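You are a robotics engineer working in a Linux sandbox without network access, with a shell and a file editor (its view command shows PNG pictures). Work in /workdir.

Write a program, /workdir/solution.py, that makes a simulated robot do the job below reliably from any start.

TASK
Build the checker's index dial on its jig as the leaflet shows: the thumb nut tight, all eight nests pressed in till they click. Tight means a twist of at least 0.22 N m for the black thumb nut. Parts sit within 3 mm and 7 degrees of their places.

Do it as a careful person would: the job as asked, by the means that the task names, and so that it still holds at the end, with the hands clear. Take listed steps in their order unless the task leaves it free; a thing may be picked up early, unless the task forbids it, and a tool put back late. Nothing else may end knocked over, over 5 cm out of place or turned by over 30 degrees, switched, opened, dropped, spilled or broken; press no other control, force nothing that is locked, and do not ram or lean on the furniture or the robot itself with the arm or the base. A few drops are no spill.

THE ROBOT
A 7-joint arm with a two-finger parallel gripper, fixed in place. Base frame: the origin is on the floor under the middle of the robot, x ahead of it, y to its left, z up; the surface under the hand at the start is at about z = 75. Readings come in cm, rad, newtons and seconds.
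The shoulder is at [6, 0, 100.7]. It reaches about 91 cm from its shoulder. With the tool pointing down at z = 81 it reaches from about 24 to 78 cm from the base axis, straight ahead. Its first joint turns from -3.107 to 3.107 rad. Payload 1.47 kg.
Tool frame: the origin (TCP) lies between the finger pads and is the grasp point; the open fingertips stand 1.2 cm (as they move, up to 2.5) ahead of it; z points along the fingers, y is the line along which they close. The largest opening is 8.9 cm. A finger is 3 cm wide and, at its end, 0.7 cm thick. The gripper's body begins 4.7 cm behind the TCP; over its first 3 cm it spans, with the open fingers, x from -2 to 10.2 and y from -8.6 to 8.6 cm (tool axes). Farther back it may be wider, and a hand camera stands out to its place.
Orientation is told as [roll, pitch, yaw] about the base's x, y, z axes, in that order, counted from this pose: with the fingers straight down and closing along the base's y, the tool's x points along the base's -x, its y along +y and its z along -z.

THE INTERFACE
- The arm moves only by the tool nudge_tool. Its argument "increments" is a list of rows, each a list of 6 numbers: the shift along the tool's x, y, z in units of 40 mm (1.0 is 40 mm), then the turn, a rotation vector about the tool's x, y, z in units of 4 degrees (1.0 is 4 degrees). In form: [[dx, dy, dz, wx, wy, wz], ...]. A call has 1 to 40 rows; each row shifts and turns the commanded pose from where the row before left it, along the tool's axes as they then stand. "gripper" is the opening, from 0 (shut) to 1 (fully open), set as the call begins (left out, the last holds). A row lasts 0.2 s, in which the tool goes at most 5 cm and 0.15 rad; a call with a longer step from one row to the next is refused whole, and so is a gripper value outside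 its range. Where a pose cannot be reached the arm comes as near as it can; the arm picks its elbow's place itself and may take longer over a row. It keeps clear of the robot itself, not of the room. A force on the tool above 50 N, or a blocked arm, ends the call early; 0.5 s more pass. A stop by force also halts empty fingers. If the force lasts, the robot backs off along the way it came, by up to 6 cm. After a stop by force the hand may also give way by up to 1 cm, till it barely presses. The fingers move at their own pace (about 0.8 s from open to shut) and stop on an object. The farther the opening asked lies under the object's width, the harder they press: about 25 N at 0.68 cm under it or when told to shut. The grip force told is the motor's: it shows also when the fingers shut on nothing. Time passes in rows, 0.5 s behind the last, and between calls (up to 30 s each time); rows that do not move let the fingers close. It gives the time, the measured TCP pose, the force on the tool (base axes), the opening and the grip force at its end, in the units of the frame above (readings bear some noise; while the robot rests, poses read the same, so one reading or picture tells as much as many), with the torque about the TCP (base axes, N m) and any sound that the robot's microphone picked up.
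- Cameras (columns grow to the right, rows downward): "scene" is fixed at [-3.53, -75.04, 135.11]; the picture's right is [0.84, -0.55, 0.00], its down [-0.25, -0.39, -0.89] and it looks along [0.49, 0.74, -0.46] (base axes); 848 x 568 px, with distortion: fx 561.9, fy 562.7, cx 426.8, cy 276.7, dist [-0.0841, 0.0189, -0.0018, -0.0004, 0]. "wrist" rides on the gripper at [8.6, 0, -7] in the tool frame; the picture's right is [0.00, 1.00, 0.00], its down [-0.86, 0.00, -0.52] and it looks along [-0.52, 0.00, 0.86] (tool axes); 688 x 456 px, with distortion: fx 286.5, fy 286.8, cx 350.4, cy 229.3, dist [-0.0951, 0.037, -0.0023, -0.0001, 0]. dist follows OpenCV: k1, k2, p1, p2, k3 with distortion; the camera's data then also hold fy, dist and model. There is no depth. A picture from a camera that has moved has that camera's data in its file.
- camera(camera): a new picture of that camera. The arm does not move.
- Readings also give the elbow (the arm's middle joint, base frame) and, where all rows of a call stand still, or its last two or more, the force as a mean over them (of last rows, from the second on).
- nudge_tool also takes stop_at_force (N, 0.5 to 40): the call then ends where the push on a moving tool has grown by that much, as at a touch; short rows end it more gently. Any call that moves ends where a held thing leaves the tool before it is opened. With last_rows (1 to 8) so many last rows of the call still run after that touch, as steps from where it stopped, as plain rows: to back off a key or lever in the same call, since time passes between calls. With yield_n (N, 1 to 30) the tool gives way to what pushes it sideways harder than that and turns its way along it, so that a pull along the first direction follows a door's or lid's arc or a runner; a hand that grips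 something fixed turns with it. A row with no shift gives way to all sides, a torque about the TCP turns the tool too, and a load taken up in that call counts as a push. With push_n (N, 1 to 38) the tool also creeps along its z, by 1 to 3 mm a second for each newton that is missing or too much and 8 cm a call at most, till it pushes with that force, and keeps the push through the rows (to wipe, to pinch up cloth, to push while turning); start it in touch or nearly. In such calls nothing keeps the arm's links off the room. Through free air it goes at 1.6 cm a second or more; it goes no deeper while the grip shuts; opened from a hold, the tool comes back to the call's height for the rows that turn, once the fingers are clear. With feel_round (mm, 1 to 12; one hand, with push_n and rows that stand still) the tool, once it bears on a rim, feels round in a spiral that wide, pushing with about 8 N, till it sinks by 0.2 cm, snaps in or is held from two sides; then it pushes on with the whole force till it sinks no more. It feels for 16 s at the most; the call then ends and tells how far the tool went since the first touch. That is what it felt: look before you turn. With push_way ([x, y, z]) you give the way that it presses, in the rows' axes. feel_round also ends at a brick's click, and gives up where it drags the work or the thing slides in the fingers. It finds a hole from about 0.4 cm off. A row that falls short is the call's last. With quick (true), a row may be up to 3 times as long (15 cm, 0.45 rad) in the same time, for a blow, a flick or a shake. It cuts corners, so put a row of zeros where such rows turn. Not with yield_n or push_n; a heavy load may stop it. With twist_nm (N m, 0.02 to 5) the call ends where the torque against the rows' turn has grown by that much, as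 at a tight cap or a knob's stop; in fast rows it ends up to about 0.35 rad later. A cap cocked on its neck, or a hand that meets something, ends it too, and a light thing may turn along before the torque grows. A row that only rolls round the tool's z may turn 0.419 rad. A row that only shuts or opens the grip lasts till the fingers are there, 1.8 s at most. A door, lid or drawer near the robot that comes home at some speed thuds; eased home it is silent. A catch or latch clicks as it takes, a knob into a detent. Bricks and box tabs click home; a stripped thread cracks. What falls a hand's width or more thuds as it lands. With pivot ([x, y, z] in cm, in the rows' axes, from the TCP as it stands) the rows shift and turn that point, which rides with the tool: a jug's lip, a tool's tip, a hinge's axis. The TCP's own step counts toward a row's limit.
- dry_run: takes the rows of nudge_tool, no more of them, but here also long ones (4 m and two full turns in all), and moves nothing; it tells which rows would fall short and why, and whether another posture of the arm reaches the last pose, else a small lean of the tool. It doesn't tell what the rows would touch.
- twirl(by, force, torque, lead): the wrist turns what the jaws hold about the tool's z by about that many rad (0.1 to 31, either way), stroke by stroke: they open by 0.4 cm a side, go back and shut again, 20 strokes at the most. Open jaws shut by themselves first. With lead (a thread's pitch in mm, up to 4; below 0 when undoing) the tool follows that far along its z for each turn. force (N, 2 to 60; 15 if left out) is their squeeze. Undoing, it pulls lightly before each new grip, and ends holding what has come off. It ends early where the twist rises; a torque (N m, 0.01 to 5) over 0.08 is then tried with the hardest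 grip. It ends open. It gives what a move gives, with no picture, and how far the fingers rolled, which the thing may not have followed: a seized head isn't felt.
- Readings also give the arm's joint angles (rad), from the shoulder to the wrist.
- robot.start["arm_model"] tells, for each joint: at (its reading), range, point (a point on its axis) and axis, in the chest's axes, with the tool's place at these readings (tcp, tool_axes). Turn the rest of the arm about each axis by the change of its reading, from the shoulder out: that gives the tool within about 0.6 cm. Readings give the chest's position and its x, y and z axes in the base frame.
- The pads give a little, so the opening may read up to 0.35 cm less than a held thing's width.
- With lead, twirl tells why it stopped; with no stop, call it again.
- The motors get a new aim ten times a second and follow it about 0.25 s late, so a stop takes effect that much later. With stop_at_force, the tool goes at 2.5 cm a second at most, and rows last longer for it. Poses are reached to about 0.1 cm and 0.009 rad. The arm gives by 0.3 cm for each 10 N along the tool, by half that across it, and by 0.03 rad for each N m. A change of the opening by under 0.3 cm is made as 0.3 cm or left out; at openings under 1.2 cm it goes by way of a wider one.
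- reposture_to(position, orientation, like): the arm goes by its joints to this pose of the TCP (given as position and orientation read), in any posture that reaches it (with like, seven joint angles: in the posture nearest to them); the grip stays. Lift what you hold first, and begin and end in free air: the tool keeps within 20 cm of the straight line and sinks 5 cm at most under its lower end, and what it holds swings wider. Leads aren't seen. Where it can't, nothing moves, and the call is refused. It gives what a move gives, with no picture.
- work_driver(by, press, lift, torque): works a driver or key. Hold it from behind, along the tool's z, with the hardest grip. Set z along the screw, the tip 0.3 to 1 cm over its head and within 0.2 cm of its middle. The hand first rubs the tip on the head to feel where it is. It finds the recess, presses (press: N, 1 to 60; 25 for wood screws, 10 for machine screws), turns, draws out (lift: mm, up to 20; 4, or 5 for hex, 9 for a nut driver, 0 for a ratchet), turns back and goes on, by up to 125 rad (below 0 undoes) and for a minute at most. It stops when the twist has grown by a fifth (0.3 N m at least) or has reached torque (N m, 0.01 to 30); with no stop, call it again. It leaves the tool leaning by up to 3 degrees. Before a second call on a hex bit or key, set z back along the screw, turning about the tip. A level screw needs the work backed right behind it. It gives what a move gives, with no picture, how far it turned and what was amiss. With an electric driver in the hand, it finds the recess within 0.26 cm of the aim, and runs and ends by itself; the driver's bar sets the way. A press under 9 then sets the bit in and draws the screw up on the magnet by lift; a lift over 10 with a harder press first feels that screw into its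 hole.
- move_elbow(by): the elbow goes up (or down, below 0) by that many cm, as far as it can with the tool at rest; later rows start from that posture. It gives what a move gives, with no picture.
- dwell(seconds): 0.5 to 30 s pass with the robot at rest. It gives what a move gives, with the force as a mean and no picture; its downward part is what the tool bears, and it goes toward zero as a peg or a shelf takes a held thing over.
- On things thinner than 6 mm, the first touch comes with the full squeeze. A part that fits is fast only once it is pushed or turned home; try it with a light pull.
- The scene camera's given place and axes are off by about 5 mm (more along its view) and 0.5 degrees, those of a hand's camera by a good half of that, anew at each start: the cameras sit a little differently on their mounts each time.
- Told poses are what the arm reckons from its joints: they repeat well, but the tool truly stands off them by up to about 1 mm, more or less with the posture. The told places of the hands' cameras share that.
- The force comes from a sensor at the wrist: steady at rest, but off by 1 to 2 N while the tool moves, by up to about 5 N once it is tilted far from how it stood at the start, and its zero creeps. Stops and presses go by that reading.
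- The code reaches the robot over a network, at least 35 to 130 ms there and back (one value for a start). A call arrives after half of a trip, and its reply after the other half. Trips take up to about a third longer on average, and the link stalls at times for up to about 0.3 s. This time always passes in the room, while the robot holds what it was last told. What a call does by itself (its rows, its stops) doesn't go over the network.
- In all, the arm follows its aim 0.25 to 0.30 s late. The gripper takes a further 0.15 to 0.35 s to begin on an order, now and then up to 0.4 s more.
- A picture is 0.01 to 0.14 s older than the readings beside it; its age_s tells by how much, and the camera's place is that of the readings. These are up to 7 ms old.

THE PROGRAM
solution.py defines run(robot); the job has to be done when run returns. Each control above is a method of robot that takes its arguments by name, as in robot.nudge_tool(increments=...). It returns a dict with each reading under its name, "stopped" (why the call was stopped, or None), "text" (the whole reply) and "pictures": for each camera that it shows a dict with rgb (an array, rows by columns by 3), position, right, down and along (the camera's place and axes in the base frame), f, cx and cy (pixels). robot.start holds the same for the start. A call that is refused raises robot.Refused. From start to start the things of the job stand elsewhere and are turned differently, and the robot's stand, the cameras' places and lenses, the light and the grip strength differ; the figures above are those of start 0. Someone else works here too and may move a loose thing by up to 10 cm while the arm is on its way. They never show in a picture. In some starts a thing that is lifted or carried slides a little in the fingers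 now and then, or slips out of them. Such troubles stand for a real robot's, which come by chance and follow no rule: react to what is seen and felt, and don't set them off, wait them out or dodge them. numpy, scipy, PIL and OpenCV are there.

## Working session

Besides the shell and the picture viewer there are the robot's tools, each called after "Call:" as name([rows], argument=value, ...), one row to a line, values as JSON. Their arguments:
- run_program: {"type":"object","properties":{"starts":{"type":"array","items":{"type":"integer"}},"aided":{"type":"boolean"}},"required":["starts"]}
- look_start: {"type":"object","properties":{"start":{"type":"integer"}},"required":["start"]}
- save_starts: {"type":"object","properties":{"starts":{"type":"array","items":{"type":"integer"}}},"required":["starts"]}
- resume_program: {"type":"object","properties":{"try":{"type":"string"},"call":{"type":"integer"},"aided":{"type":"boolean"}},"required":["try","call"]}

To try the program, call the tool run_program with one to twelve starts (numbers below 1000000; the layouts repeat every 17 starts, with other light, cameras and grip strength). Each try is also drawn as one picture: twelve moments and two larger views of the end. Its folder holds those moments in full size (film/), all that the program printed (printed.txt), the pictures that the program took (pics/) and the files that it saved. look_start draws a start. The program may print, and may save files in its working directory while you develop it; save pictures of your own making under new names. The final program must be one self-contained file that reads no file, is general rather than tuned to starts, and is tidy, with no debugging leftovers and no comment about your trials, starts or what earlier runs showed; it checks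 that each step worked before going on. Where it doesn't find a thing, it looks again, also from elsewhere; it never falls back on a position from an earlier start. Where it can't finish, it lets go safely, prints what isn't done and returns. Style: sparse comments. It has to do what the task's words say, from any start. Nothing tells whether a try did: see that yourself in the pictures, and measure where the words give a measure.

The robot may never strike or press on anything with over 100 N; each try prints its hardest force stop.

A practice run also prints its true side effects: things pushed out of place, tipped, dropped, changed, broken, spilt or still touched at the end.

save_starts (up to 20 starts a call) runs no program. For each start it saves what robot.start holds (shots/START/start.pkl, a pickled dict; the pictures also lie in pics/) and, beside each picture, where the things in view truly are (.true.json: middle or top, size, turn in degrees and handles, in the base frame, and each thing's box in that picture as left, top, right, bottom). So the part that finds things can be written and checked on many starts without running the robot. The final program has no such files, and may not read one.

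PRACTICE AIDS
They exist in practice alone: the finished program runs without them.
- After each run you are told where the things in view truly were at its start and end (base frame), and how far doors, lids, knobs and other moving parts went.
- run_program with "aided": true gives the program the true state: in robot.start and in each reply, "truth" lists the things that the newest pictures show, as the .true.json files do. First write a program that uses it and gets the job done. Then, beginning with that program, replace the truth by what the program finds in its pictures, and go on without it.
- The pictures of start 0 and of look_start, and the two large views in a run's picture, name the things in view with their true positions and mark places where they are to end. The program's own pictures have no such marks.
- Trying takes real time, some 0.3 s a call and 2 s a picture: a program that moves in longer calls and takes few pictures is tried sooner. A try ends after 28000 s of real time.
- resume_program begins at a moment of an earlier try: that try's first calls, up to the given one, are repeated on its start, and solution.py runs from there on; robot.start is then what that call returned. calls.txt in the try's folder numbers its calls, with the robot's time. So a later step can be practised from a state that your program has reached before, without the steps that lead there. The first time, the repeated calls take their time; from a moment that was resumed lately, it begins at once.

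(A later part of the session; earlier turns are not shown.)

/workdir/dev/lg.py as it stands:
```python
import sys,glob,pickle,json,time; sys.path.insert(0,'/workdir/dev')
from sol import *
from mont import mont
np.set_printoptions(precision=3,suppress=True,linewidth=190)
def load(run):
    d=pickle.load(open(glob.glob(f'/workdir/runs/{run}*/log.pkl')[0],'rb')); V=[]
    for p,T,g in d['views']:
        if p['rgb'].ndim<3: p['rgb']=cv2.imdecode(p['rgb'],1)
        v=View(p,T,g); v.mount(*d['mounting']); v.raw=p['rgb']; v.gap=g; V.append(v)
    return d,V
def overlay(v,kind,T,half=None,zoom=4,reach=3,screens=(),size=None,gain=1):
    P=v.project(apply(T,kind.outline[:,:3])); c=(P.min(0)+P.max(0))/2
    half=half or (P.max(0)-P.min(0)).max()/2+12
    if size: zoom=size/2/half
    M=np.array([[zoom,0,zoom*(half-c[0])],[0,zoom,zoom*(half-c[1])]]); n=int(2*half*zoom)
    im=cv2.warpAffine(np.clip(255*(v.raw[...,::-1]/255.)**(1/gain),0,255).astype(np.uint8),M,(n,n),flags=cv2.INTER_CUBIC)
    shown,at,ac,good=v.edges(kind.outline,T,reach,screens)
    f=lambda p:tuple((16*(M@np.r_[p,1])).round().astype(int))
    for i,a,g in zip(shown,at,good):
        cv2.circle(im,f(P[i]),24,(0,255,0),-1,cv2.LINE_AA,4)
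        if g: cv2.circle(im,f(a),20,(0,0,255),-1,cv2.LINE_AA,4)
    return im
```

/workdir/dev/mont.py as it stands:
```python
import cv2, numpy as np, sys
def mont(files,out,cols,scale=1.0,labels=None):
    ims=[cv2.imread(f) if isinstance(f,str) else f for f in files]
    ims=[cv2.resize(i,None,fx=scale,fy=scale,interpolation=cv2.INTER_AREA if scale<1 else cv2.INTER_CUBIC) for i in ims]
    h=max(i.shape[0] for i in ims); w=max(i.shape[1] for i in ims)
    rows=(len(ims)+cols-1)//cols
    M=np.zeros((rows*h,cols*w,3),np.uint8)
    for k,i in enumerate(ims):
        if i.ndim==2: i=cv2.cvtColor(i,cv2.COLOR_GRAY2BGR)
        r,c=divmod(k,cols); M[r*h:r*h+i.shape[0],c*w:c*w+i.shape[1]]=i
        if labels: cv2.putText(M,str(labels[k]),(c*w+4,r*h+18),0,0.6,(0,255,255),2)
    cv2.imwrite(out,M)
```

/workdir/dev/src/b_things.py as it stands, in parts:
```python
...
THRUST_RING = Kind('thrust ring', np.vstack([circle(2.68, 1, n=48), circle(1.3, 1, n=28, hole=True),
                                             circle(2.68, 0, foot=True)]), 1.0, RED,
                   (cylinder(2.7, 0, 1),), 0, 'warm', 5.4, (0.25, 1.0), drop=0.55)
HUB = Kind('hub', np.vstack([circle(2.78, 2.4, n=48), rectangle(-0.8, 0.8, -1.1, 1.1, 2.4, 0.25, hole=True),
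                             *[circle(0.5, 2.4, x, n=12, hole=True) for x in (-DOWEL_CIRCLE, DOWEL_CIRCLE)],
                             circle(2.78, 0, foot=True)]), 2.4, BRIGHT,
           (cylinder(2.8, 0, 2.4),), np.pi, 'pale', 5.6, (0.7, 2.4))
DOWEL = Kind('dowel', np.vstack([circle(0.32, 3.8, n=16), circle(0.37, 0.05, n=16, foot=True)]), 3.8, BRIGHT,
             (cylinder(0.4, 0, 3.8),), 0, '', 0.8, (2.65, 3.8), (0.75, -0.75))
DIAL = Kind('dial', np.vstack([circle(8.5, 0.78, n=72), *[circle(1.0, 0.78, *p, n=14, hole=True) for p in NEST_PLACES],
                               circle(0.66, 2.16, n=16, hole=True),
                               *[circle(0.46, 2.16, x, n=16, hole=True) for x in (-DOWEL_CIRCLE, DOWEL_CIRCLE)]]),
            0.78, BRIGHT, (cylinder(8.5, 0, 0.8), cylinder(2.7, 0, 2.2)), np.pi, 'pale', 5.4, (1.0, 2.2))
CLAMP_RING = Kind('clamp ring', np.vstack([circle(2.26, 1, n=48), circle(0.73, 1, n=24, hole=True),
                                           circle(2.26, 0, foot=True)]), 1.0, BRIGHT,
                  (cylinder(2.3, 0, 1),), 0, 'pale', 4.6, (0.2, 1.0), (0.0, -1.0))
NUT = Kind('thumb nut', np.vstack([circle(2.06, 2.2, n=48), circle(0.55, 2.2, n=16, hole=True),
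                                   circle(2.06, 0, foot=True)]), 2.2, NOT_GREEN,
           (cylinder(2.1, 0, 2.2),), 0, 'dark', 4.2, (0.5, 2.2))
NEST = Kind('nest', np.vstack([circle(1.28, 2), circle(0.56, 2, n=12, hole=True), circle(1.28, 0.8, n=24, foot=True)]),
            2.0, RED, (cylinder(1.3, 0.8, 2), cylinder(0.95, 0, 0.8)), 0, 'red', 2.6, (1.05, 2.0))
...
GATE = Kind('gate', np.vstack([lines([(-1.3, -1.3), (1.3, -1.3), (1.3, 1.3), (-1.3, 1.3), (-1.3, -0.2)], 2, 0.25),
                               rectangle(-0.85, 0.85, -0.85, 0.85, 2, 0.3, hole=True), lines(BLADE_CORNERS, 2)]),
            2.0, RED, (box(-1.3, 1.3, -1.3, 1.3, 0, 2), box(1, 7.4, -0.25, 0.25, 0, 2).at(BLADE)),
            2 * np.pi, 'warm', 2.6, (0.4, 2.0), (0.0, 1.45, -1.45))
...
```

View /workdir/start0/pics/000_scene.png

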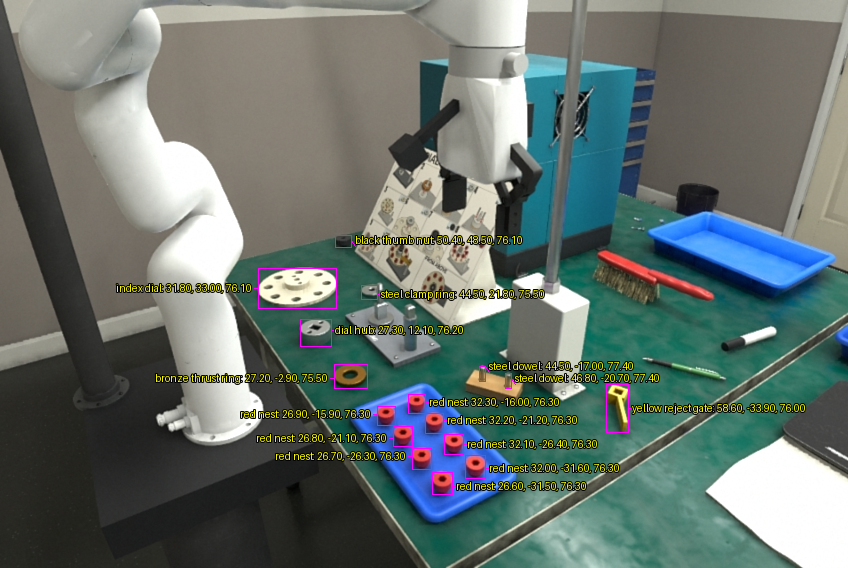

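```bash
cd /workdir; ls runs; ls runs/015_start17; for s in 17 19; do echo ---- $s; cat runs/015_start$s/trace.txt | cut -c1-230; done
```

```text
002_start1
003_start3
004_start3
005_start0
005_start1
005_start2
005_start3
005_start4
005_start5
005_start6
005_start7
005_start8
006_start10
006_start11
006_start12
006_start13
006_start14
006_start15
006_start16
006_start9
007_start16
008_start9
009_start9
010_start9
011_start9
012_start9
013_start9
014_start9
015_start17
015_start19
015_start20
015_start21
calls.txt
film
film.png
log.pkl
pics
printed.txt
snap_0_49.pkl
snap_1_114.pkl
snap_2_151.pkl
snap_3_185.pkl
snap_4_240.pkl
snap_5_275.pkl
snap_6_300.pkl
snap_7_498.pkl
solution.py
trace.txt
---- 17
jig [39.77  9.01] -89.8 [-0.21  0.16  0.45  0.19  0.27 -0.21] [array([-12.8,  10.8]), array([28. , 13.2])]
survey 13 [('dial', 31.7, 32.9), ('hub', 27.3, 12.1), ('thrus', 27.2, -2.9), ('gate', 60.8, -31.8), ('dowel', 45.6, -18.6), ('dowel', 44.4, -16.8), ('dowel', 46.8, -20.5), ('nest', 27.0, -15.9), ('nest', 32.4, -16.0), ('nest', 26.
== thrust ring on the spindle t=48.8
  pick [ 11.87 -12.57   0.  ] turn [158.   0.]
   fit sight #13 thrust ring 0.90 [-0.    0.01  0.  ] [0. 0. 0.]
   fit sight #13 thrust ring 0.89 [-0.02  0.03  0.  ] [0. 0. 0.]
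   fit pick #14 thrust ring 0.65 [-0.01 -0.06  0.  ] [0. 0. 0.]
  held [0.02 0.   2.55] 5.4
   fit check_grip #15 thrust ring 0.79 [-0.17  0.03  0.12] [ 0.1 -1.9  0. ]
  release [-0.    0.03  2.53] [0.2, -0.1, -1.3]
   fit confirm #16 thrust ring 0.87 [-0.01 -0.02  0.02] [0. 0. 0.]
== hub on the key t=114.3
  pick [ -3.1  -12.42   0.  ] turn [182.   0.]
   fit sight #17 hub 0.74 [-0.01  0.05  0.  ] [0.  0.  0.9]
   fit sight #17 hub 0.73 [-0.1  -0.03  0.  ] [0.  0.  0.8]
   fit pick #18 hub 0.72 [ 0.02 -0.08  0.  ] [0.  0.  0.1]
  held [-0.01  0.    2.94] 5.6
   fit check_grip #19 hub 0.81 [-0.03  0.05  0.04] [ 0.5 -0.7  0.4]
  release [-0.01  0.    2.98] [0.3, -0.4, 0.1]
   fit confirm #20 hub 1.00 [ 0.02  0.01 -0.08] [ 0.   0.  -0.3]
== dowel 1 in the hub t=151.2
  pick [25.8   4.58  0.5 ] turn [114.   8.]
   fit sight #21 dowel block 1.00 [ 0.01 -0.28  0.  ] [0.  0.  0.4]
   fit sight #21 dowel block 1.00 [ 0.05 -0.    0.  ] [0.  0.  0.4]
   fit pick #22 dowel 0.50 [0.01 0.07 0.  ] [0. 0. 0.]
  held [0.29 0.   5.43] 0.8
   fit check_grip #23 dowel 0.89 [-0.1  -0.07  0.21] [0.1 1.7 0. ]
  release [-1.82  0.07  2.99] [-0.5, 0.6, 0.6]
   fit confirm #24 dowel 0.94 [ 0.18 -0.   -0.14] [0. 0. 0.]
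== dowel 2 in the hub t=184.6
  pick [29.55  6.87  0.5 ] turn [75. -8.]
   fit sight #25 dowel block 1.00 [-0.04 -0.06  0.  ] [ 0.  0. -0.]
   fit sight #25 dowel block 1.00 [0.03 0.01 0.  ] [ 0.   0.  -0.1]
   fit pick #26 dowel 0.62 [-0.03 -0.02  0.  ] [0. 0. 0.]
  held [-0.3   0.    5.38] 0.8
   fit check_grip #27 dowel 0.91 [-0.32 -0.14  0.48] [2.  3.4 0. ]
  caught [1.96 0.09 4.99]
  felt [1.57 0.47 4.54]
  caught [1.62 0.48 4.54]
   ! 235.9 None stopped in row 3: it sank and bears again, or is held from two sides; the commanded pose is now the measured o [0.2, -0.76, -2.53]  gap 0.8
  felt [2.36 0.67 2.  ]
  release [2.36 0.67 2.  ] [-0.3, -0.6, 1.3]
   fit confirm #28 dowel 0.38 [-0.05 -0.    0.17] [0. 0. 0.]
== dial on the dowels t=239.6
  pick [-23.93  -7.97   0.  ] turn [217.   0.]
   fit sight #29 dial 1.00 [0.06 0.03 0.  ] [0.  0.  0.1]
   fit sight #29 dial 0.98 [-0.04  0.03  0.  ] [0.  0.  0.1]
   fit pick #30 dial 0.79 [0.01 0.04 0.  ] [0. 0. 0.]
  held [0.07 0.   3.19] 5.53
   fit check_grip #31 dial 0.89 [-0.05 -0.02  0.03] [-0.2 -0.3 -0.1]
  release [ 0.01 -0.03  5.4 ] [0.0, 0.1, -2.0]
   fit confirm #32 dial 0.93 [ 0.03 -0.05 -0.01] [ 0.  0. -0.]
== clamp ring on the dial t=275.0
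  pick [-12.75   4.72   0.  ] turn [241.   0.]
   fit sight #33 clamp ring 0.95 [ 0.04 -0.01  0.  ] [0. 0. 0.]
   fit sight #33 clamp ring 0.95 [-0.    0.03  0.  ] [0. 0. 0.]
   fit pick #34 clamp ring 0.81 [-0.08 -0.03  0.  ] [0. 0. 0.]
  held [0.02 0.   2.56] 4.6
   fit check_grip #35 clamp ring 0.89 [-0.    0.01  0.05] [ 0.  -1.8  0. ]
  release [-0.01  0.    7.61] [0.0, 0.1, 0.6]
   fit confirm #36 clamp ring 0.69 [ 0.05  0.01 -0.09] [0. 0. 0.]
== thumb nut tight t=300.2
  pick [-39.45  10.67   0.  ] turn [223.   0.]
   fit sight #37 thumb nut 0.90 [0.1  0.01 0.  ] [0. 0. 0.]
   fit sight #37 thumb nut 0.90 [-0.04 -0.15  0.  ] [0. 0. 0.]
   fit pick #38 thumb nut 0.73 [ 0.05 -0.09  0.  ] [0. 0. 0.]
  held [-0.05  0.    2.79] 4.2
   fit check_grip #39 thumb nut 0.64 [-0.05  0.02  0.02] [-1.  -0.2 -0. ]
   ! 482.5 None the twist at the wrist rose to the torque asked for  8.36 gap 6.19
   ! 495.4 None the twist at the wrist rose to the torque asked for  0.017 gap 6.08
  release None [-0.2, 0.0, 0.0]
   fit confirm #40 thumb nut 0.81 [ 0.01 -0.1   0.06] [0. 0. 0.]
   fit confirm #40 dial 0.82 [ 0.03 -0.03  0.  ] [ 0.  0. -0.]
== nest 1 clicked in t=497.8
  pick [24.99 -7.48  0.3 ] turn [121.   0.]
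   fit sight #41 nest 0.83 [-0.12  0.    0.  ] [0. 0. 0.]
   fit sight #41 nest 0.85 [-0.04  0.03  0.  ] [0. 0. 0.]
   fit pick #42 nest 0.76 [ 0.05 -0.03  0.  ] [0. 0. 0.]
  held [0.02 0.   3.59] 2.6
   fit check_grip #43 nest 0.75 [ 0.18  0.06 -0.13] [ 0.2  2.6 -0. ]
   ! 529.7 None stopped in row 21: the force on the tool passed its limit at 52 N (the readings are from after the stop); the    gap 2.6
  PUT BACK 529.7 [5.95 2.7  5.11] 2.6
   fit check_grip #44 nest 0.78 [-0.19 -0.07 -0.25] [ 0.6 -0.   0. ]
  release [25.   -7.53  0.21] [-0.1, 0.3, 1.0]
  PUT BACK 562.2 None 8.87
---- 19
jig [39.82 -5.99] -90.5 [-0.07  0.21 -0.63 -0.03 -0.02  0.49] [array([-15.2,  13.2]), array([28.2, 13.4])]
survey 13 [('dial', 31.9, 14.8), ('hub', 29.3, 0.0), ('thrus', 46.4, 5.7), ('gate', 42.9, -43.4), ('dowel', 48.3, -32.0), ('dowel', 48.3, -34.2), ('nest', 32.8, -36.2), ('nest', 27.5, -30.9), ('nest', 27.4, -36.1), ('nest', 33.0, 
== thrust ring on the spindle t=44.2
  pick [-11.72   6.53   0.  ] turn [232.   0.]
   fit sight #13 thrust ring 0.99 [-0.11  0.06  0.  ] [0. 0. 0.]
   fit sight #13 thrust ring 0.99 [-0.03 -0.02  0.  ] [0. 0. 0.]
   fit pick #14 thrust ring 0.67 [0.04 0.03 0.  ] [0. 0. 0.]
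  held [-0.03  0.    2.47] 5.33
   fit check_grip #15 thrust ring 0.86 [-0.3   0.05  0.21] [ 0.5 -2.4  0. ]
  caught [-0.15  0.06  4.4 ]
   ! 112.4 None stopped in row 3: it sank and bears again, or is held from two sides; the commanded pose is now the measured o [-0.07, -0.07, -0.14]  gap 5.28
  felt [-0.1   0.02  4.21]
  caught [-0.11  0.01  4.21]
   ! 121.1 None stopped in row 3: it sank and bears again, or is held from two sides; the commanded pose is now the measured o [-0.07, 0.01, -0.04]  gap 5.25
  felt [-0.17  0.01  4.15]
   fit check_grip #16 thrust ring 0.83 [-0.14  0.1  -0.32] [ -5.8 -31.3   0. ]
  caught [ 0.27 -0.03  5.08]
   ! 145.7 None stopped in row 3: it sank and bears again, or is held from two sides; the commanded pose is now the measured o [-0.02, 0.27, -3.12]  gap 5.28
  felt [ 0.03 -0.04  1.93]
  release [ 0.03 -0.04  1.93] [-0.4, -0.1, 0.3]
   fit confirm #17 thrust ring 0.96 [-0.02 -0.04 -0.28] [0. 0. 0.]
== hub on the key t=149.5
  pick [ -5.94 -10.61   0.  ] turn [178.   0.]
   fit sight #18 hub 0.73 [-0.1  -0.09  0.  ] [0.  0.  0.2]
   fit sight #18 hub 0.73 [-0.07  0.02  0.  ] [0.  0.  0.1]
   fit pick #19 hub 0.70 [ 0.02 -0.    0.  ] [ 0.  0. -0.]
  held [-0.01  0.    2.9 ] 5.6
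   fit check_grip #20 hub 0.72 [-0.09  0.06  0.05] [ 0.3 -1.3  0.7]
  caught [-0.1   0.03  5.02]
   ! 188.0 None stopped in row 3: it sank and bears again, or is held from two sides; the commanded pose is now the measured o [-0.03, -0.02, -2.03]  gap 5.6
  felt [-0.04 -0.02  2.99]
  release [-0.04 -0.02  2.99] [-0.8, -0.3, 1.3]
   fit confirm #21 hub 0.94 [-0.   -0.01 -0.08] [0.  0.  0.1]
== dowel 1 in the hub t=192.5
  pick [28.12  8.72  0.5 ] turn [39. -8.]
   fit sight #22 dowel block 0.94 [ 0.32 -0.14  0.  ] [0.  0.  0.5]
   fit sight #22 dowel block 0.94 [ 0.01 -0.02  0.  ] [0.  0.  0.5]
   fit pick #23 dowel 0.65 [0.12 0.01 0.  ] [0. 0. 0.]
  held [-0.46  0.    5.43] 0.8
   fit check_grip #24 dowel 1.00 [-0.14  0.02  0.21] [ 1.   1.2 -0. ]
  caught [-1.87  0.08  5.24]
   ! 227.3 None stopped in row 3: it sank and bears again, or is held from two sides; the commanded pose is now the measured o [-0.14, 0.09, -2.3]  gap 0.8
  felt [-1.86 -0.11  2.96]
  release [-1.86 -0.11  2.96] [-0.1, -0.1, 1.3]
   fit confirm #25 dowel 0.70 [-0. -0.  0.] [0. 0. 0.]
== dowel 2 in the hub t=230.9
  PUT BACK 230.9 None 1.95
survey 32 [('dial', 31.7, 14.8), ('gate', 43.1, -43.4), ('dowel', 48.6, -32.2), ('dowel', 48.6, -30.0), ('nest', 27.6, -41.3), ('nest', 33.0, -41.4), ('nest', 33.1, -36.2), ('nest', 27.7, -36.1), ('nest', 27.8, -25.7), ('nest', 33
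== dowel 2 in the hub t=260.3
  pick [23.97  8.97  0.5 ] turn [36. -8.]
   fit sight #32 dowel block 0.97 [-0.01  0.16  0.  ] [ 0.   0.  -0.3]
   fit sight #32 dowel block 0.97 [-0.03 -0.02  0.  ] [ 0.   0.  -0.3]
   fit pick #33 dowel 0.55 [ 0.15 -0.03  0.  ] [0. 0. 0.]
  held [-0.47  0.    5.46] 0.8
   fit check_grip #34 dowel 0.91 [-0.36 -0.06  0.59] [ 0.6  4.2 -0. ]
  release [1.88 0.02 3.02] [-0.1, -0.5, 1.0]
   fit confirm #35 dowel 0.60 [0.09 0.   0.06] [0. 0. 0.]
== dial on the dowels t=307.2
  pick [-20.67  -8.31   0.  ] turn [234.   0.]
   fit sight #36 dial 0.98 [ 0.08 -0.05  0.  ] [0.  0.  0.1]
   fit sight #36 dial 0.97 [-0.01  0.06  0.  ] [0.  0.  0.1]
   fit pick #37 dial 0.99 [ 0.11 -0.01  0.  ] [ 0.  0. -0.]
  held [-0.03  0.    3.3 ] 5.53
   fit check_grip #38 dial 0.99 [ 0.01 -0.    0.07] [ 0.  -0.4  0.1]
  release [-0.01  0.01  5.4 ] [-0.1, 0.2, -2.1]
   fit confirm #39 dial 0.94 [ 0.02  0.01 -0.04] [ 0.  0. -0.]
== clamp ring on the dial t=344.8
  pick [-37.11  -0.29   0.  ] turn [227.   0.]
   fit sight #40 clamp ring 0.95 [-0.07  0.05  0.  ] [0. 0. 0.]
   fit sight #40 clamp ring 0.95 [-0.01 -0.02  0.  ] [0. 0. 0.]
   fit pick #41 clamp ring 0.87 [0.04 0.   0.  ] [0. 0. 0.]
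  held [-0.01  0.    2.47] 4.53
   fit check_grip #42 clamp ring 0.88 [-0.02  0.03  0.04] [ 1.3 -1.3  0. ]
  caught [-0.02  0.01  8.39]
   ! 384.0 None stopped in row 3: it sank and bears again, or is held from two sides; the commanded pose is now the measured o [-0.11, 0.08, -0.11]  gap 4.45
  felt [-0.07 -0.08  7.49]
  release [-0.07 -0.08  7.49] [-1.4, -0.1, 3.0]
   fit confirm #43 clamp ring 0.88 [-0.1  -0.03 -0.09] [0. 0. 0.]
== thumb nut tight t=387.6
  pick [-25.94   5.9    0.  ] turn [228.   0.]
   fit sight #44 thumb nut 0.97 [0.06 0.07 0.  ] [0. 0. 0.]
   fit sight #44 thumb nut 0.97 [ 0.02 -0.1   0.  ] [0. 0. 0.]
   fit pick #45 thumb nut 0.68 [ 0.06 -0.09  0.  ] [0. 0. 0.]
  held [-0.09  0.    2.84] 4.12
   fit check_grip #46 thumb nut 0.67 [ 0.11  0.06 -0.05] [ 1.   0.1 -0. ]
   ! 547.3 None the twist at the wrist rose to the torque asked for  8.378 gap 6.05
   ! 560.3 None the twist at the wrist rose to the torque asked for  0.017 gap 6.05
  release None [0.0, -0.2, 0.4]
   fit confirm #47 thumb nut 0.79 [-0.1  -0.08  0.1 ] [0. 0. 0.]
   fit confirm #47 dial 0.85 [-0.04  0.04  0.  ] [0.  0.  0.7]
== nest 1 clicked in t=562.8
  pick [19.88 -6.45  0.3 ] turn [133.   0.]
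   fit sight #48 nest 0.89 [-0.06 -0.09  0.  ] [0. 0. 0.]
   fit sight #48 nest 0.91 [0.03 0.04 0.  ] [0. 0. 0.]
   fit pick #49 nest 0.78 [-0.01 -0.04  0.  ] [0. 0. 0.]
  held [0.06 0.   3.67] 2.6
   fit check_grip #50 nest 0.76 [-0.    0.03 -0.05] [-0.2  1.7  0. ]
   ! 590.1 snap    gap 2.6
  release [5.95 2.63 5.07] [-6.5, 4.6, 21.4]
   fit confirm #51 nest 0.88 [ 0.08 -0.01  0.17] [0. 0. 0.]
== nest 2 clicked in t=594.1
  pick [ 19.83 -11.82   0.3 ] turn [154.   0.]
   fit sight #52 nest 0.89 [-0.09 -0.15  0.  ] [0. 0. 0.]
   fit sight #52 nest 0.87 [-0.01 -0.03  0.  ] [0. 0. 0.]
   fit pick #53 nest 0.80 [0.   0.01 0.  ] [0. 0. 0.]
  held [0.01 0.   3.54] 2.6
   fit check_grip #54 nest 0.76 [ 0.03  0.03 -0.02] [-0.1  1.6  0. ]
  caught [2.34 5.96 5.96]
   ! 624.7 None stopped in row 3: it sank and bears again, or is held from two sides; the commanded pose is now the measured o [0.07, 0.12, -0.43]  gap 2.6
  felt [2.24 5.95 5.51]
   ! 629.8 snap    gap 2.6
  release [2.35 6.03 5.17] [-8.7, 0.9, 22.1]
   fit confirm #55 nest 0.83 [0.11 0.01 0.21] [0. 0. 0.]
== nest 3 clicked in t=634.2
  pick [25.07 -6.47  0.3 ] turn [228.   0.]
   fit sight #56 nest 0.94 [-0.03 -0.11  0.  ] [0. 0. 0.]
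   fit sight #56 nest 0.92 [-0.05  0.    0.  ] [0. 0. 0.]
   fit pick #57 nest 0.78 [ 0.06 -0.02  0.  ] [0. 0. 0.]
  held [-0.01  0.    3.64] 2.6
   fit check_grip #58 nest 0.76 [-0.18  0.02  0.09] [ 0.3 -2.   0. ]
  caught [-2.55  5.87  6.02]
   ! 661.1 None stopped in row 3: it sank and bears again, or is held from two sides; the commanded pose is now the measured o [0.0, 0.06, -0.5]  gap 2.6
  felt [-2.61  5.91  5.5 ]
   ! 666.1 snap    gap 2.6
  release [-2.6   6.05  5.08] [-7.9, 0.6, 20.6]
   fit confirm #59 nest 0.89 [-0.01  0.06  0.03] [0. 0. 0.]
== nest 4 clicked in t=670.1
  pick [ 25.   -11.85   0.3 ] turn [309.   0.]
   fit sight #60 nest 0.92 [-0.01 -0.15  0.  ] [0. 0. 0.]
   fit sight #60 nest 0.94 [-0.02 -0.03  0.  ] [0. 0. 0.]
   fit pick #61 nest 0.84 [ 0.04 -0.04  0.  ] [0. 0. 0.]
  held [0.03 0.   3.67] 2.6
   fit check_grip #62 nest 0.78 [-0.05  0.05  0.03] [ 0.1  1.6 -0. ]
  caught [-5.96  2.32  5.91]
   ! 702.0 snap stopped in row 3: it sank and bears again, or is held from two sides; the commanded pose is now the measured o [-0.11, -0.04, -0.14]  gap 2.6
  felt [-5.99  2.37  5.33]
  release [-5.99  2.37  5.33] [0.3, 0.3, 0.7]
   fit confirm #63 nest 0.92 [-0.04 -0.    0.03] [0. 0. 0.]
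== nest 5 clicked in t=705.6
  pick [30.27 -6.47  0.3 ] turn [143.   0.]
   fit sight #64 nest 0.88 [-0.04 -0.06  0.  ] [0. 0. 0.]
   fit sight #64 nest 0.88 [-0.06  0.06  0.  ] [0. 0. 0.]
   fit pick #65 nest 0.80 [ 0.02 -0.06  0.  ] [0. 0. 0.]
  held [0.04 0.   3.57] 2.6
   fit check_grip #66 nest 0.80 [ 0.1   0.04 -0.06] [1.6 1.9 0. ]
  caught [-5.89 -2.49  5.97]
   ! 737.7 snap stopped in row 3: it sank and bears again, or is held from two sides; the commanded pose is now the measured o [-0.11, -0.03, -0.61]  gap 2.6
  felt [-5.87 -2.55  5.37]
  release [-5.87 -2.55  5.37] [1.4, -0.5, 1.4]
   fit confirm #67 nest 0.92 [-0.06 -0.02  0.04] [0. 0. 0.]
== nest 6 clicked in t=741.3
  pick [ 30.2  -11.86   0.3 ] turn [163.   0.]
   fit sight #68 nest 0.89 [-0.05 -0.17  0.  ] [0. 0. 0.]
   fit sight #68 nest 0.91 [-0.06  0.06  0.  ] [0. 0. 0.]
   fit pick #69 nest 0.72 [-0.05 -0.01  0.  ] [0. 0. 0.]
  held [-0.09  0.    3.59] 2.6
   fit check_grip #70 nest 0.80 [ 0.05  0.04 -0.06] [ 0.2  1.7 -0. ]
  caught [-2.36 -5.92  5.93]
   ! 766.0 snap stopped in row 3: it sank and bears again, or is held from two sides; the commanded pose is now the measured o [-0.07, 0.0, -0.58]  gap 2.6
  felt [-2.34 -5.95  5.35]
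  release [-2.34 -5.95  5.35] [0.7, -0.4, 0.7]
   fit confirm #71 nest 0.90 [ 0.02 -0.06  0.09] [0. 0. 0.]
== nest 7 clicked in t=769.7
  pick [35.49 -6.51  0.3 ] turn [236.   0.]
   fit sight #72 nest 0.92 [ 0.03 -0.07  0.  ] [0. 0. 0.]
   fit sight #72 nest 0.92 [0.01 0.05 0.  ] [0. 0. 0.]
   fit pick #73 nest 0.80 [ 0.04 -0.04  0.  ] [0. 0. 0.]
  held [0.05 0.   3.57] 2.6
   fit check_grip #74 nest 0.83 [ 0.03  0.01 -0.02] [0.4 1.6 0. ]
   ! 796.3 snap    gap 2.6
  release [ 2.59 -5.73  5.11] [-5.4, 2.0, 21.5]
   fit confirm #75 nest 0.91 [ 0.08 -0.04  0.09] [0. 0. 0.]
== nest 8 clicked in t=800.4
  pick [ 35.43 -11.9    0.3 ] turn [152.   0.]
   fit sight #76 nest 0.88 [ 0.01 -0.1   0.  ] [0. 0. 0.]
   fit sight #76 nest 0.88 [-0.    0.02  0.  ] [0. 0. 0.]
   fit pick #77 nest 0.78 [-0.01 -0.05  0.  ] [0. 0. 0.]
  held [0.07 0.   3.57] 2.6
   fit check_grip #78 nest 0.78 [ 0.03  0.02 -0.04] [-0.1 -1.   0. ]
   ! 828.3 snap    gap 2.6
  release [ 6.07 -2.26  5.13] [-7.2, 1.0, 22.4]
   fit confirm #79 nest 0.88 [ 0.06 -0.01  0.01] [0. 0. 0.]
== gate on the post t=832.3
  pick [37.41  3.61  0.  ] turn [55.  0.]
   fit sight #80 gate 0.90 [0.16 0.04 0.  ] [ 0.   0.  -0.1]
   fit sight #80 gate 0.90 [-0.04  0.02  0.  ] [ 0.   0.  -0.1]
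   fit pick #81 gate 0.86 [-0.07  0.01  0.  ] [ 0.   0.  -1.3]
  held [0.03 0.   2.92] 2.6
   fit check_grip #82 gate 0.84 [-0.83  0.05  0.71] [-2.3 -2.5 -2.7]
  release [11.02  0.02  7.81] [0.5, -0.5, 1.6]
   fit confirm #83 gate 0.93 [ 0.03  0.17 -0.18] [0.  0.  0.4]
```

```bash
cd /workdir; tail -42 runs/015_start17/calls.txt | cut -c1-260; cat runs/015_start17/printed.txt | cut -c1-400
```

```text
163 495.4 s twirl
164 496.8 s nudge_tool
165 497.8 s nudge_tool
166 497.9 s camera
167 499.4 s nudge_tool
168 501.7 s nudge_tool
169 501.7 s camera
170 502.6 s nudge_tool
171 506.2 s nudge_tool
172 507.4 s nudge_tool
173 507.5 s camera
174 509.3 s nudge_tool
175 510.5 s nudge_tool
176 513.3 s nudge_tool
177 514.1 s nudge_tool
178 514.2 s camera
179 515.6 s nudge_tool
180 520.1 s nudge_tool
181 525.1 s nudge_tool
182 529.7 s nudge_tool
183 531.7 s nudge_tool
184 533.1 s nudge_tool
185 535.3 s nudge_tool
186 535.4 s camera
187 537.2 s nudge_tool
188 542.5 s nudge_tool
189 543.7 s nudge_tool
190 545.1 s nudge_tool
191 546.1 s nudge_tool
192 547.5 s nudge_tool
193 549.5 s nudge_tool
194 549.6 s camera
195 552.7 s nudge_tool
196 553.9 s move_elbow
197 553.9 s camera
198 555.4 s nudge_tool
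199 555.5 s camera
200 558.5 s nudge_tool
201 561.2 s nudge_tool
202 562.2 s nudge_tool
203 562.3 s camera
204 563.3 s nudge_tool
nest 1 clicked in: the nest did not click
Stopping: no clear way for the hand
Not done: nest 1 clicked in; nest 2 clicked in; nest 3 clicked in; nest 4 clicked in; nest 5 clicked in; nest 6 clicked in; nest 7 clicked in; nest 8 clicked in; gate on the post
```

```bash
cd /workdir; cat > dev/t14.py <<'E'
from lg import *
d,V=load('015_start17')
ims=[]
for who,ns,name,g,T,sh in d['fits']:
    if who in('check_grip','pick','confirm') and ns[-1] in (22,23,26,27,28,42,43,44):
        k=[k for k in (DOWEL,NEST) if k.name==name][0]
        ims.append(overlay(V[ns[-1]],k,g,size=400,gain=1.3,half=45))
cv2.imwrite('m1.png',np.vstack([np.hstack(ims[:4]),np.hstack(ims[4:8])]))
E
cd dev; python t14.py
```

```text
(no output)
```

View /workdir/dev/m1.png

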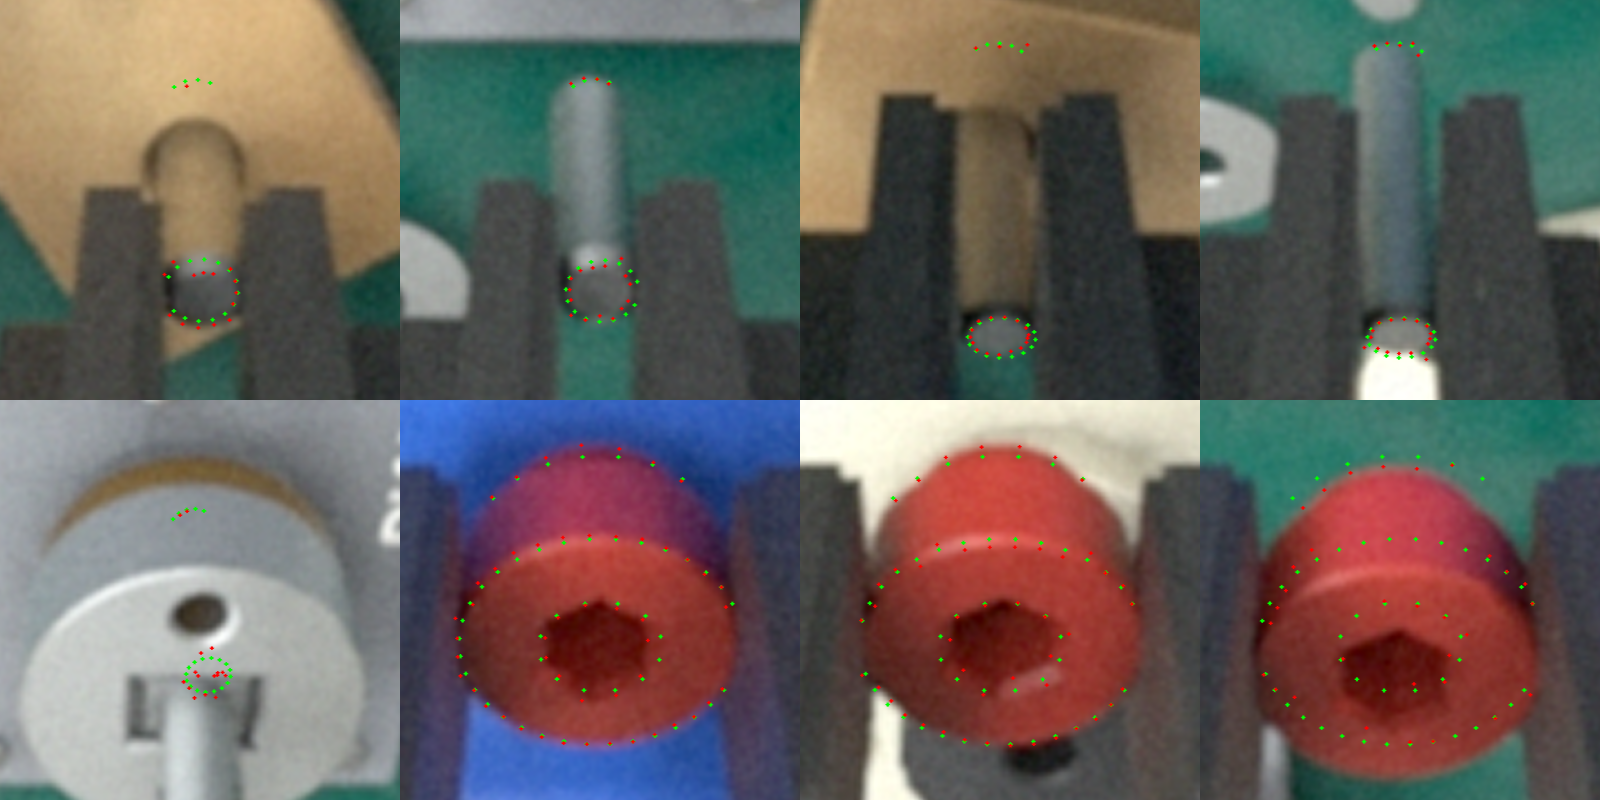

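```bash
cd /workdir; for s in 20 21; do echo ---- $s; grep -v "fit sight\|fit pick\|held\|pick \[" runs/015_start$s/trace.txt | cut -c1-150 | sed 's/stopped in row 3: it sank and bears again.*measured o//' | head -70; done
```

```text
---- 20
jig [44.79 14.05] -89.7 [ 0.03 -0.09  0.68 -0.38  0.03  0.24] [array([-13.2,  11.8]), array([28. , 13.2])]
survey 13 [('dial', 34.6, 35.5), ('hub', 49.7, 25.2), ('thrus', 31.9, 17.1), ('gate', 65.0, -25.4), ('dowel', 53.5, -3.7), ('nest', 37.5, -11.4), ('ne
== thrust ring on the spindle t=48.1
   fit check_grip #15 thrust ring 0.71 [-0.21  0.    0.2 ] [ 0.1 -1.9 -0. ]
  release [-0.06 -0.01  2.51] [0.2, 0.0, -1.6]
   fit confirm #16 thrust ring 0.76 [-0.02 -0.06 -0.21] [0. 0. 0.]
== hub on the key t=116.7
   fit check_grip #19 hub 0.72 [0.05 0.   0.01] [ 0.6 -0.3  0.3]
  release [-0.   -0.02  2.98] [-0.6, -0.6, 0.5]
   fit confirm #20 hub 0.84 [ 0.01  0.02 -0.07] [0.  0.  0.2]
== dowel 1 in the hub t=152.3
  PUT BACK 152.3 None 6.77
  PUT BACK 161.7 None 8.89
---- 21
jig [35.81 41.57] -44.8 [ 0.16  0.17 -0.18  0.11  0.04 -0.24] [array([-14.6,  13.4]), array([28. , 13.2])]
survey 13 [('dial', 12.3, 51.5), ('hub', 27.1, 56.3), ('thrus', 52.5, 39.0), ('gate', 69.5, 15.1), ('dowel', 55.7, 29.0), ('dowel', 53.9, 30.4), ('nes
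== thrust ring on the spindle t=43.1
   fit check_grip #15 thrust ring 0.80 [-0.11  0.05  0.02] [-1.6 -3.2 -0. ]
  release [-0.    0.02  2.53] [-0.2, 0.1, -1.4]
   fit confirm #16 thrust ring 0.88 [0.01 0.   0.07] [0. 0. 0.]
== hub on the key t=106.0
   fit check_grip #19 hub 0.70 [-0.1   0.08  0.02] [ 0.6 -1.2  0.4]
  caught [-0.01  0.06  4.97]
  felt [0.  0.  2.9]
  release [0.  0.  2.9] [-1.5, -0.6, 2.6]
   fit confirm #20 hub 0.81 [ 0.01  0.01 -0.03] [ 0.   0.  -0.6]
== dowel 1 in the hub t=145.5
   fit check_grip #23 dowel 0.89 [ 0.   -0.02  0.18] [-0.6  0.6 -0. ]
  release [-1.86  0.05  3.02] [-1.5, 1.0, 0.4]
   fit confirm #24 dowel 1.00 [0.21 0.01 0.32] [0. 0. 0.]
== dowel 2 in the hub t=176.3
  PUT BACK 176.3 None 1.95
survey 31 [('dial', 12.3, 51.4), ('gate', 69.5, 15.1), ('dowel', 55.8, 28.9), ('dowel', 57.5, 27.5), ('nest', 49.6, 19.2), ('nest', 53.8, 16.0), ('nes
== dowel 2 in the hub t=197.2
   fit check_grip #33 dowel 0.94 [-0.47 -0.04  0.68] [-0.2  2.7  0. ]
  release [1.79 0.07 3.04] [-0.5, -0.1, 0.5]
   fit confirm #34 dowel 0.88 [-0.02 -0.02 -0.13] [0. 0. 0.]
== dial on the dowels t=242.0
   fit check_grip #37 dial 0.92 [ 0.02  0.02 -0.03] [ 0.2 -0.6  0.1]
  release [0.01 0.03 5.41] [-0.5, 0.2, -1.7]
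   fit confirm #38 dial 0.94 [ 0.08  0.01 -0.02] [0.  0.  0.1]
== clamp ring on the dial t=275.9
   fit check_grip #41 clamp ring 0.87 [-0.02  0.03  0.05] [ 1.1 -1.9  0. ]
  release [-0.04  0.06  7.58] [-0.3, 0.1, 0.4]
   fit confirm #42 clamp ring 0.75 [ 0.03  0.01 -0.07] [0. 0. 0.]
== thumb nut tight t=302.2
   fit check_grip #45 thumb nut 0.66 [-0.12  0.03  0.18] [ 0.1 -1.1 -0. ]
   ! 466.8 None the twist at the wrist rose to the torque asked for  8.151 gap 6.19
   ! 479.8 None the twist at the wrist rose to the torque asked for  0.0 gap 6.09
  release None [-0.1, -0.2, 0.0]
   fit confirm #46 thumb nut 0.90 [ 0.09 -0.03  0.04] [0. 0. 0.]
   fit confirm #46 dial 0.81 [0.09 0.03 0.  ] [0.  0.  0.1]
== nest 1 clicked in t=482.3
   fit check_grip #49 nest 0.76 [-0.08  0.07  0.1 ] [0.1 1.6 0. ]
   ! 510.2 snap    gap 2.6
  release [5.98 2.57 5.18] [-3.7, -6.5, 18.6]
   fit confirm #50 nest 0.81 [ 0.05  0.03 -0.11] [0. 0. 0.]
== nest 2 clicked in t=515.2
   fit check_grip #53 nest 0.74 [-0.11  0.03  0.02] [-0.4  1.2 -0. ]
   ! 544.8 snap    gap 2.6
  release [2.49 6.08 4.97] [-3.9, -5.3, 20.0]
   fit confirm #54 nest 0.79 [ 0.01  0.05 -0.15] [0. 0. 0.]
== nest 3 clicked in t=549.2
   fit check_grip #57 nest 0.71 [-0.19  0.07  0.13] [-2.3  0.7 -0. ]
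   ! 580.5 snap    gap 2.6
  release [-2.46  6.15  5.06] [-3.9, -3.6, 19.2]
   fit confirm #58 nest 0.85 [-0.    0.01 -0.11] [0. 0. 0.]
== nest 4 clicked in t=585.3
   fit check_grip #61 nest 0.87 [-0.04  0.05  0.08] [-0.2  1.8  0. ]
   ! 616.4 snap    gap 2.6
  release [-5.95  2.54  5.15] [-3.2, -6.6, 16.9]
   fit confirm #62 nest 0.91 [ 0.06 -0.01 -0.03] [0. 0. 0.]
== nest 5 clicked in t=621.0
   fit check_grip #65 nest 0.76 [-0.05 -0.    0.05] [ 0.4  2.5 -0. ]
   ! 651.9 snap    gap 2.6
  release [-5.86 -2.35  5.13] [-3.3, -8.6, 17.1]
   fit confirm #66 nest 0.90 [ 0.06  0.09 -0.14] [0. 0. 0.]
== nest 6 clicked in t=656.1
   fit check_grip #69 nest 0.76 [ 0.    0.07 -0.07] [-0.1  1.9 -0. ]
  caught [-2.41 -5.88  6.1 ]
  felt [-2.43 -5.86  5.52]
   ! 701.7 snap    gap 2.6
  release [-2.45 -5.78  5.12] [-1.4, -3.1, 20.1]
   fit confirm #70 nest 0.74 [ 0.02  0.06 -0.12] [0. 0. 0.]
```

```bash
cd /workdir; cat > dev/t14.py <<'E'
from lg import *
ims=[]
KK={k.name:k for k in (THRUST_RING,HUB,DOWEL,DIAL,CLAMP_RING,NUT,NEST,GATE)}
for run in ('015_start19','015_start21'):
    d,V=load(run); seen=set()
    for who,ns,name,g,T,sh in d['fits']:
        if who in('check_grip',) and name not in seen and name!='dowel' and name!='dial':
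            seen.add(name)
            ims.append(overlay(V[ns[-1]],KK[name],g,size=500,gain=1.5,half=95 if name not in('nest',) else 50))
cv2.imwrite('m1.png',np.vstack([np.hstack(ims[i:i+4]) for i in (0,4,8)]))
E
cd dev; python t14.py
```

```text
(no output)
```

View /workdir/dev/m1.png

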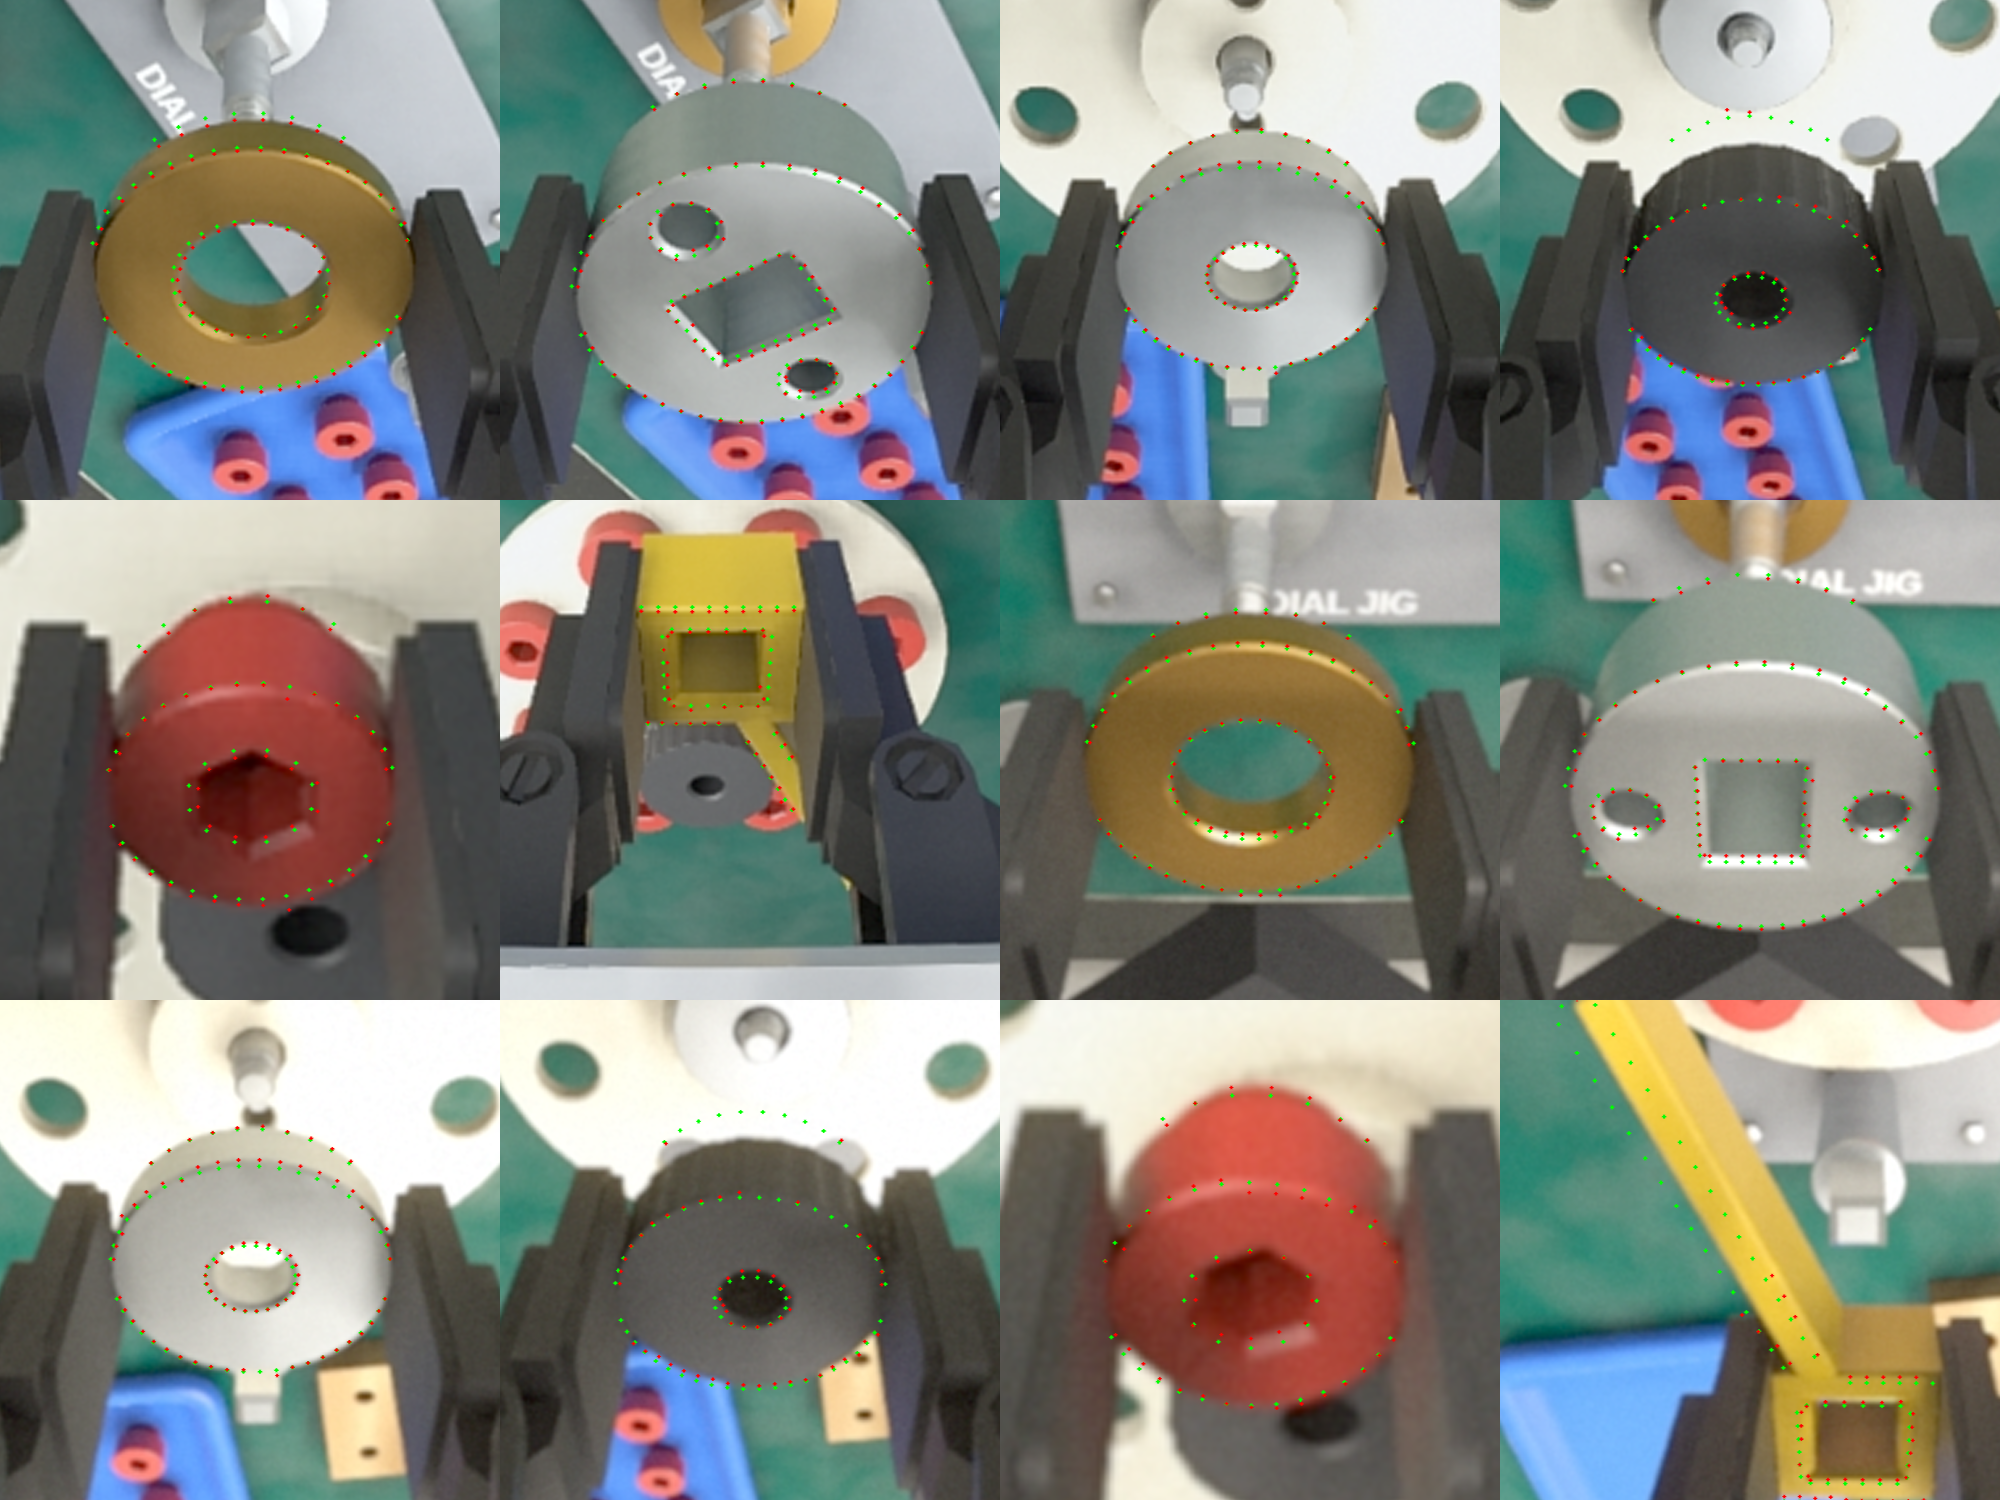

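```bash
cd /workdir; tail -8 runs/015_start21/trace.txt | cut -c1-200; cat > dev/t14.py <<'E'
from lg import *
ims=[]
for run in ('015_start19','015_start21'):
    d,V=load(run); seen=set()
    for who,ns,name,g,T,sh in d['fits']:
        if name=='gate' and who!='identify' and who not in seen:
            seen.add(who)
            ims.append(overlay(V[ns[-1]],GATE,T if who!='check_grip' else g,size=500,gain=1.3))
cv2.imwrite('m1.png',np.vstack([np.hstack([cv2.resize(x,(500,500)) for x in ims[i:i+4]]) for i in (0,4)]))
E
cd dev; python t14.py
```

```text
  pick [42.59  4.95  0.  ] turn [174.   0.]
   fit sight #80 gate 0.67 [ 0.05 -0.01  0.  ] [0.  0.  0.3]
   fit sight #80 gate 0.66 [-0.05 -0.02  0.  ] [0.  0.  0.3]
   fit pick #81 gate 0.62 [0.06 0.03 0.  ] [ 0.  0. -0.]
  held [-0.03  0.    2.95] 2.6
   fit check_grip #82 gate 0.84 [-0.19  0.05  0.2 ] [-0.5 -2.3  0.3]
  release [10.99  0.01  7.76] [2.2, -1.3, -0.1]
   fit confirm #83 gate 0.93 [-0.02 -0.03  0.03] [ 0.   0.  -0.8]
```

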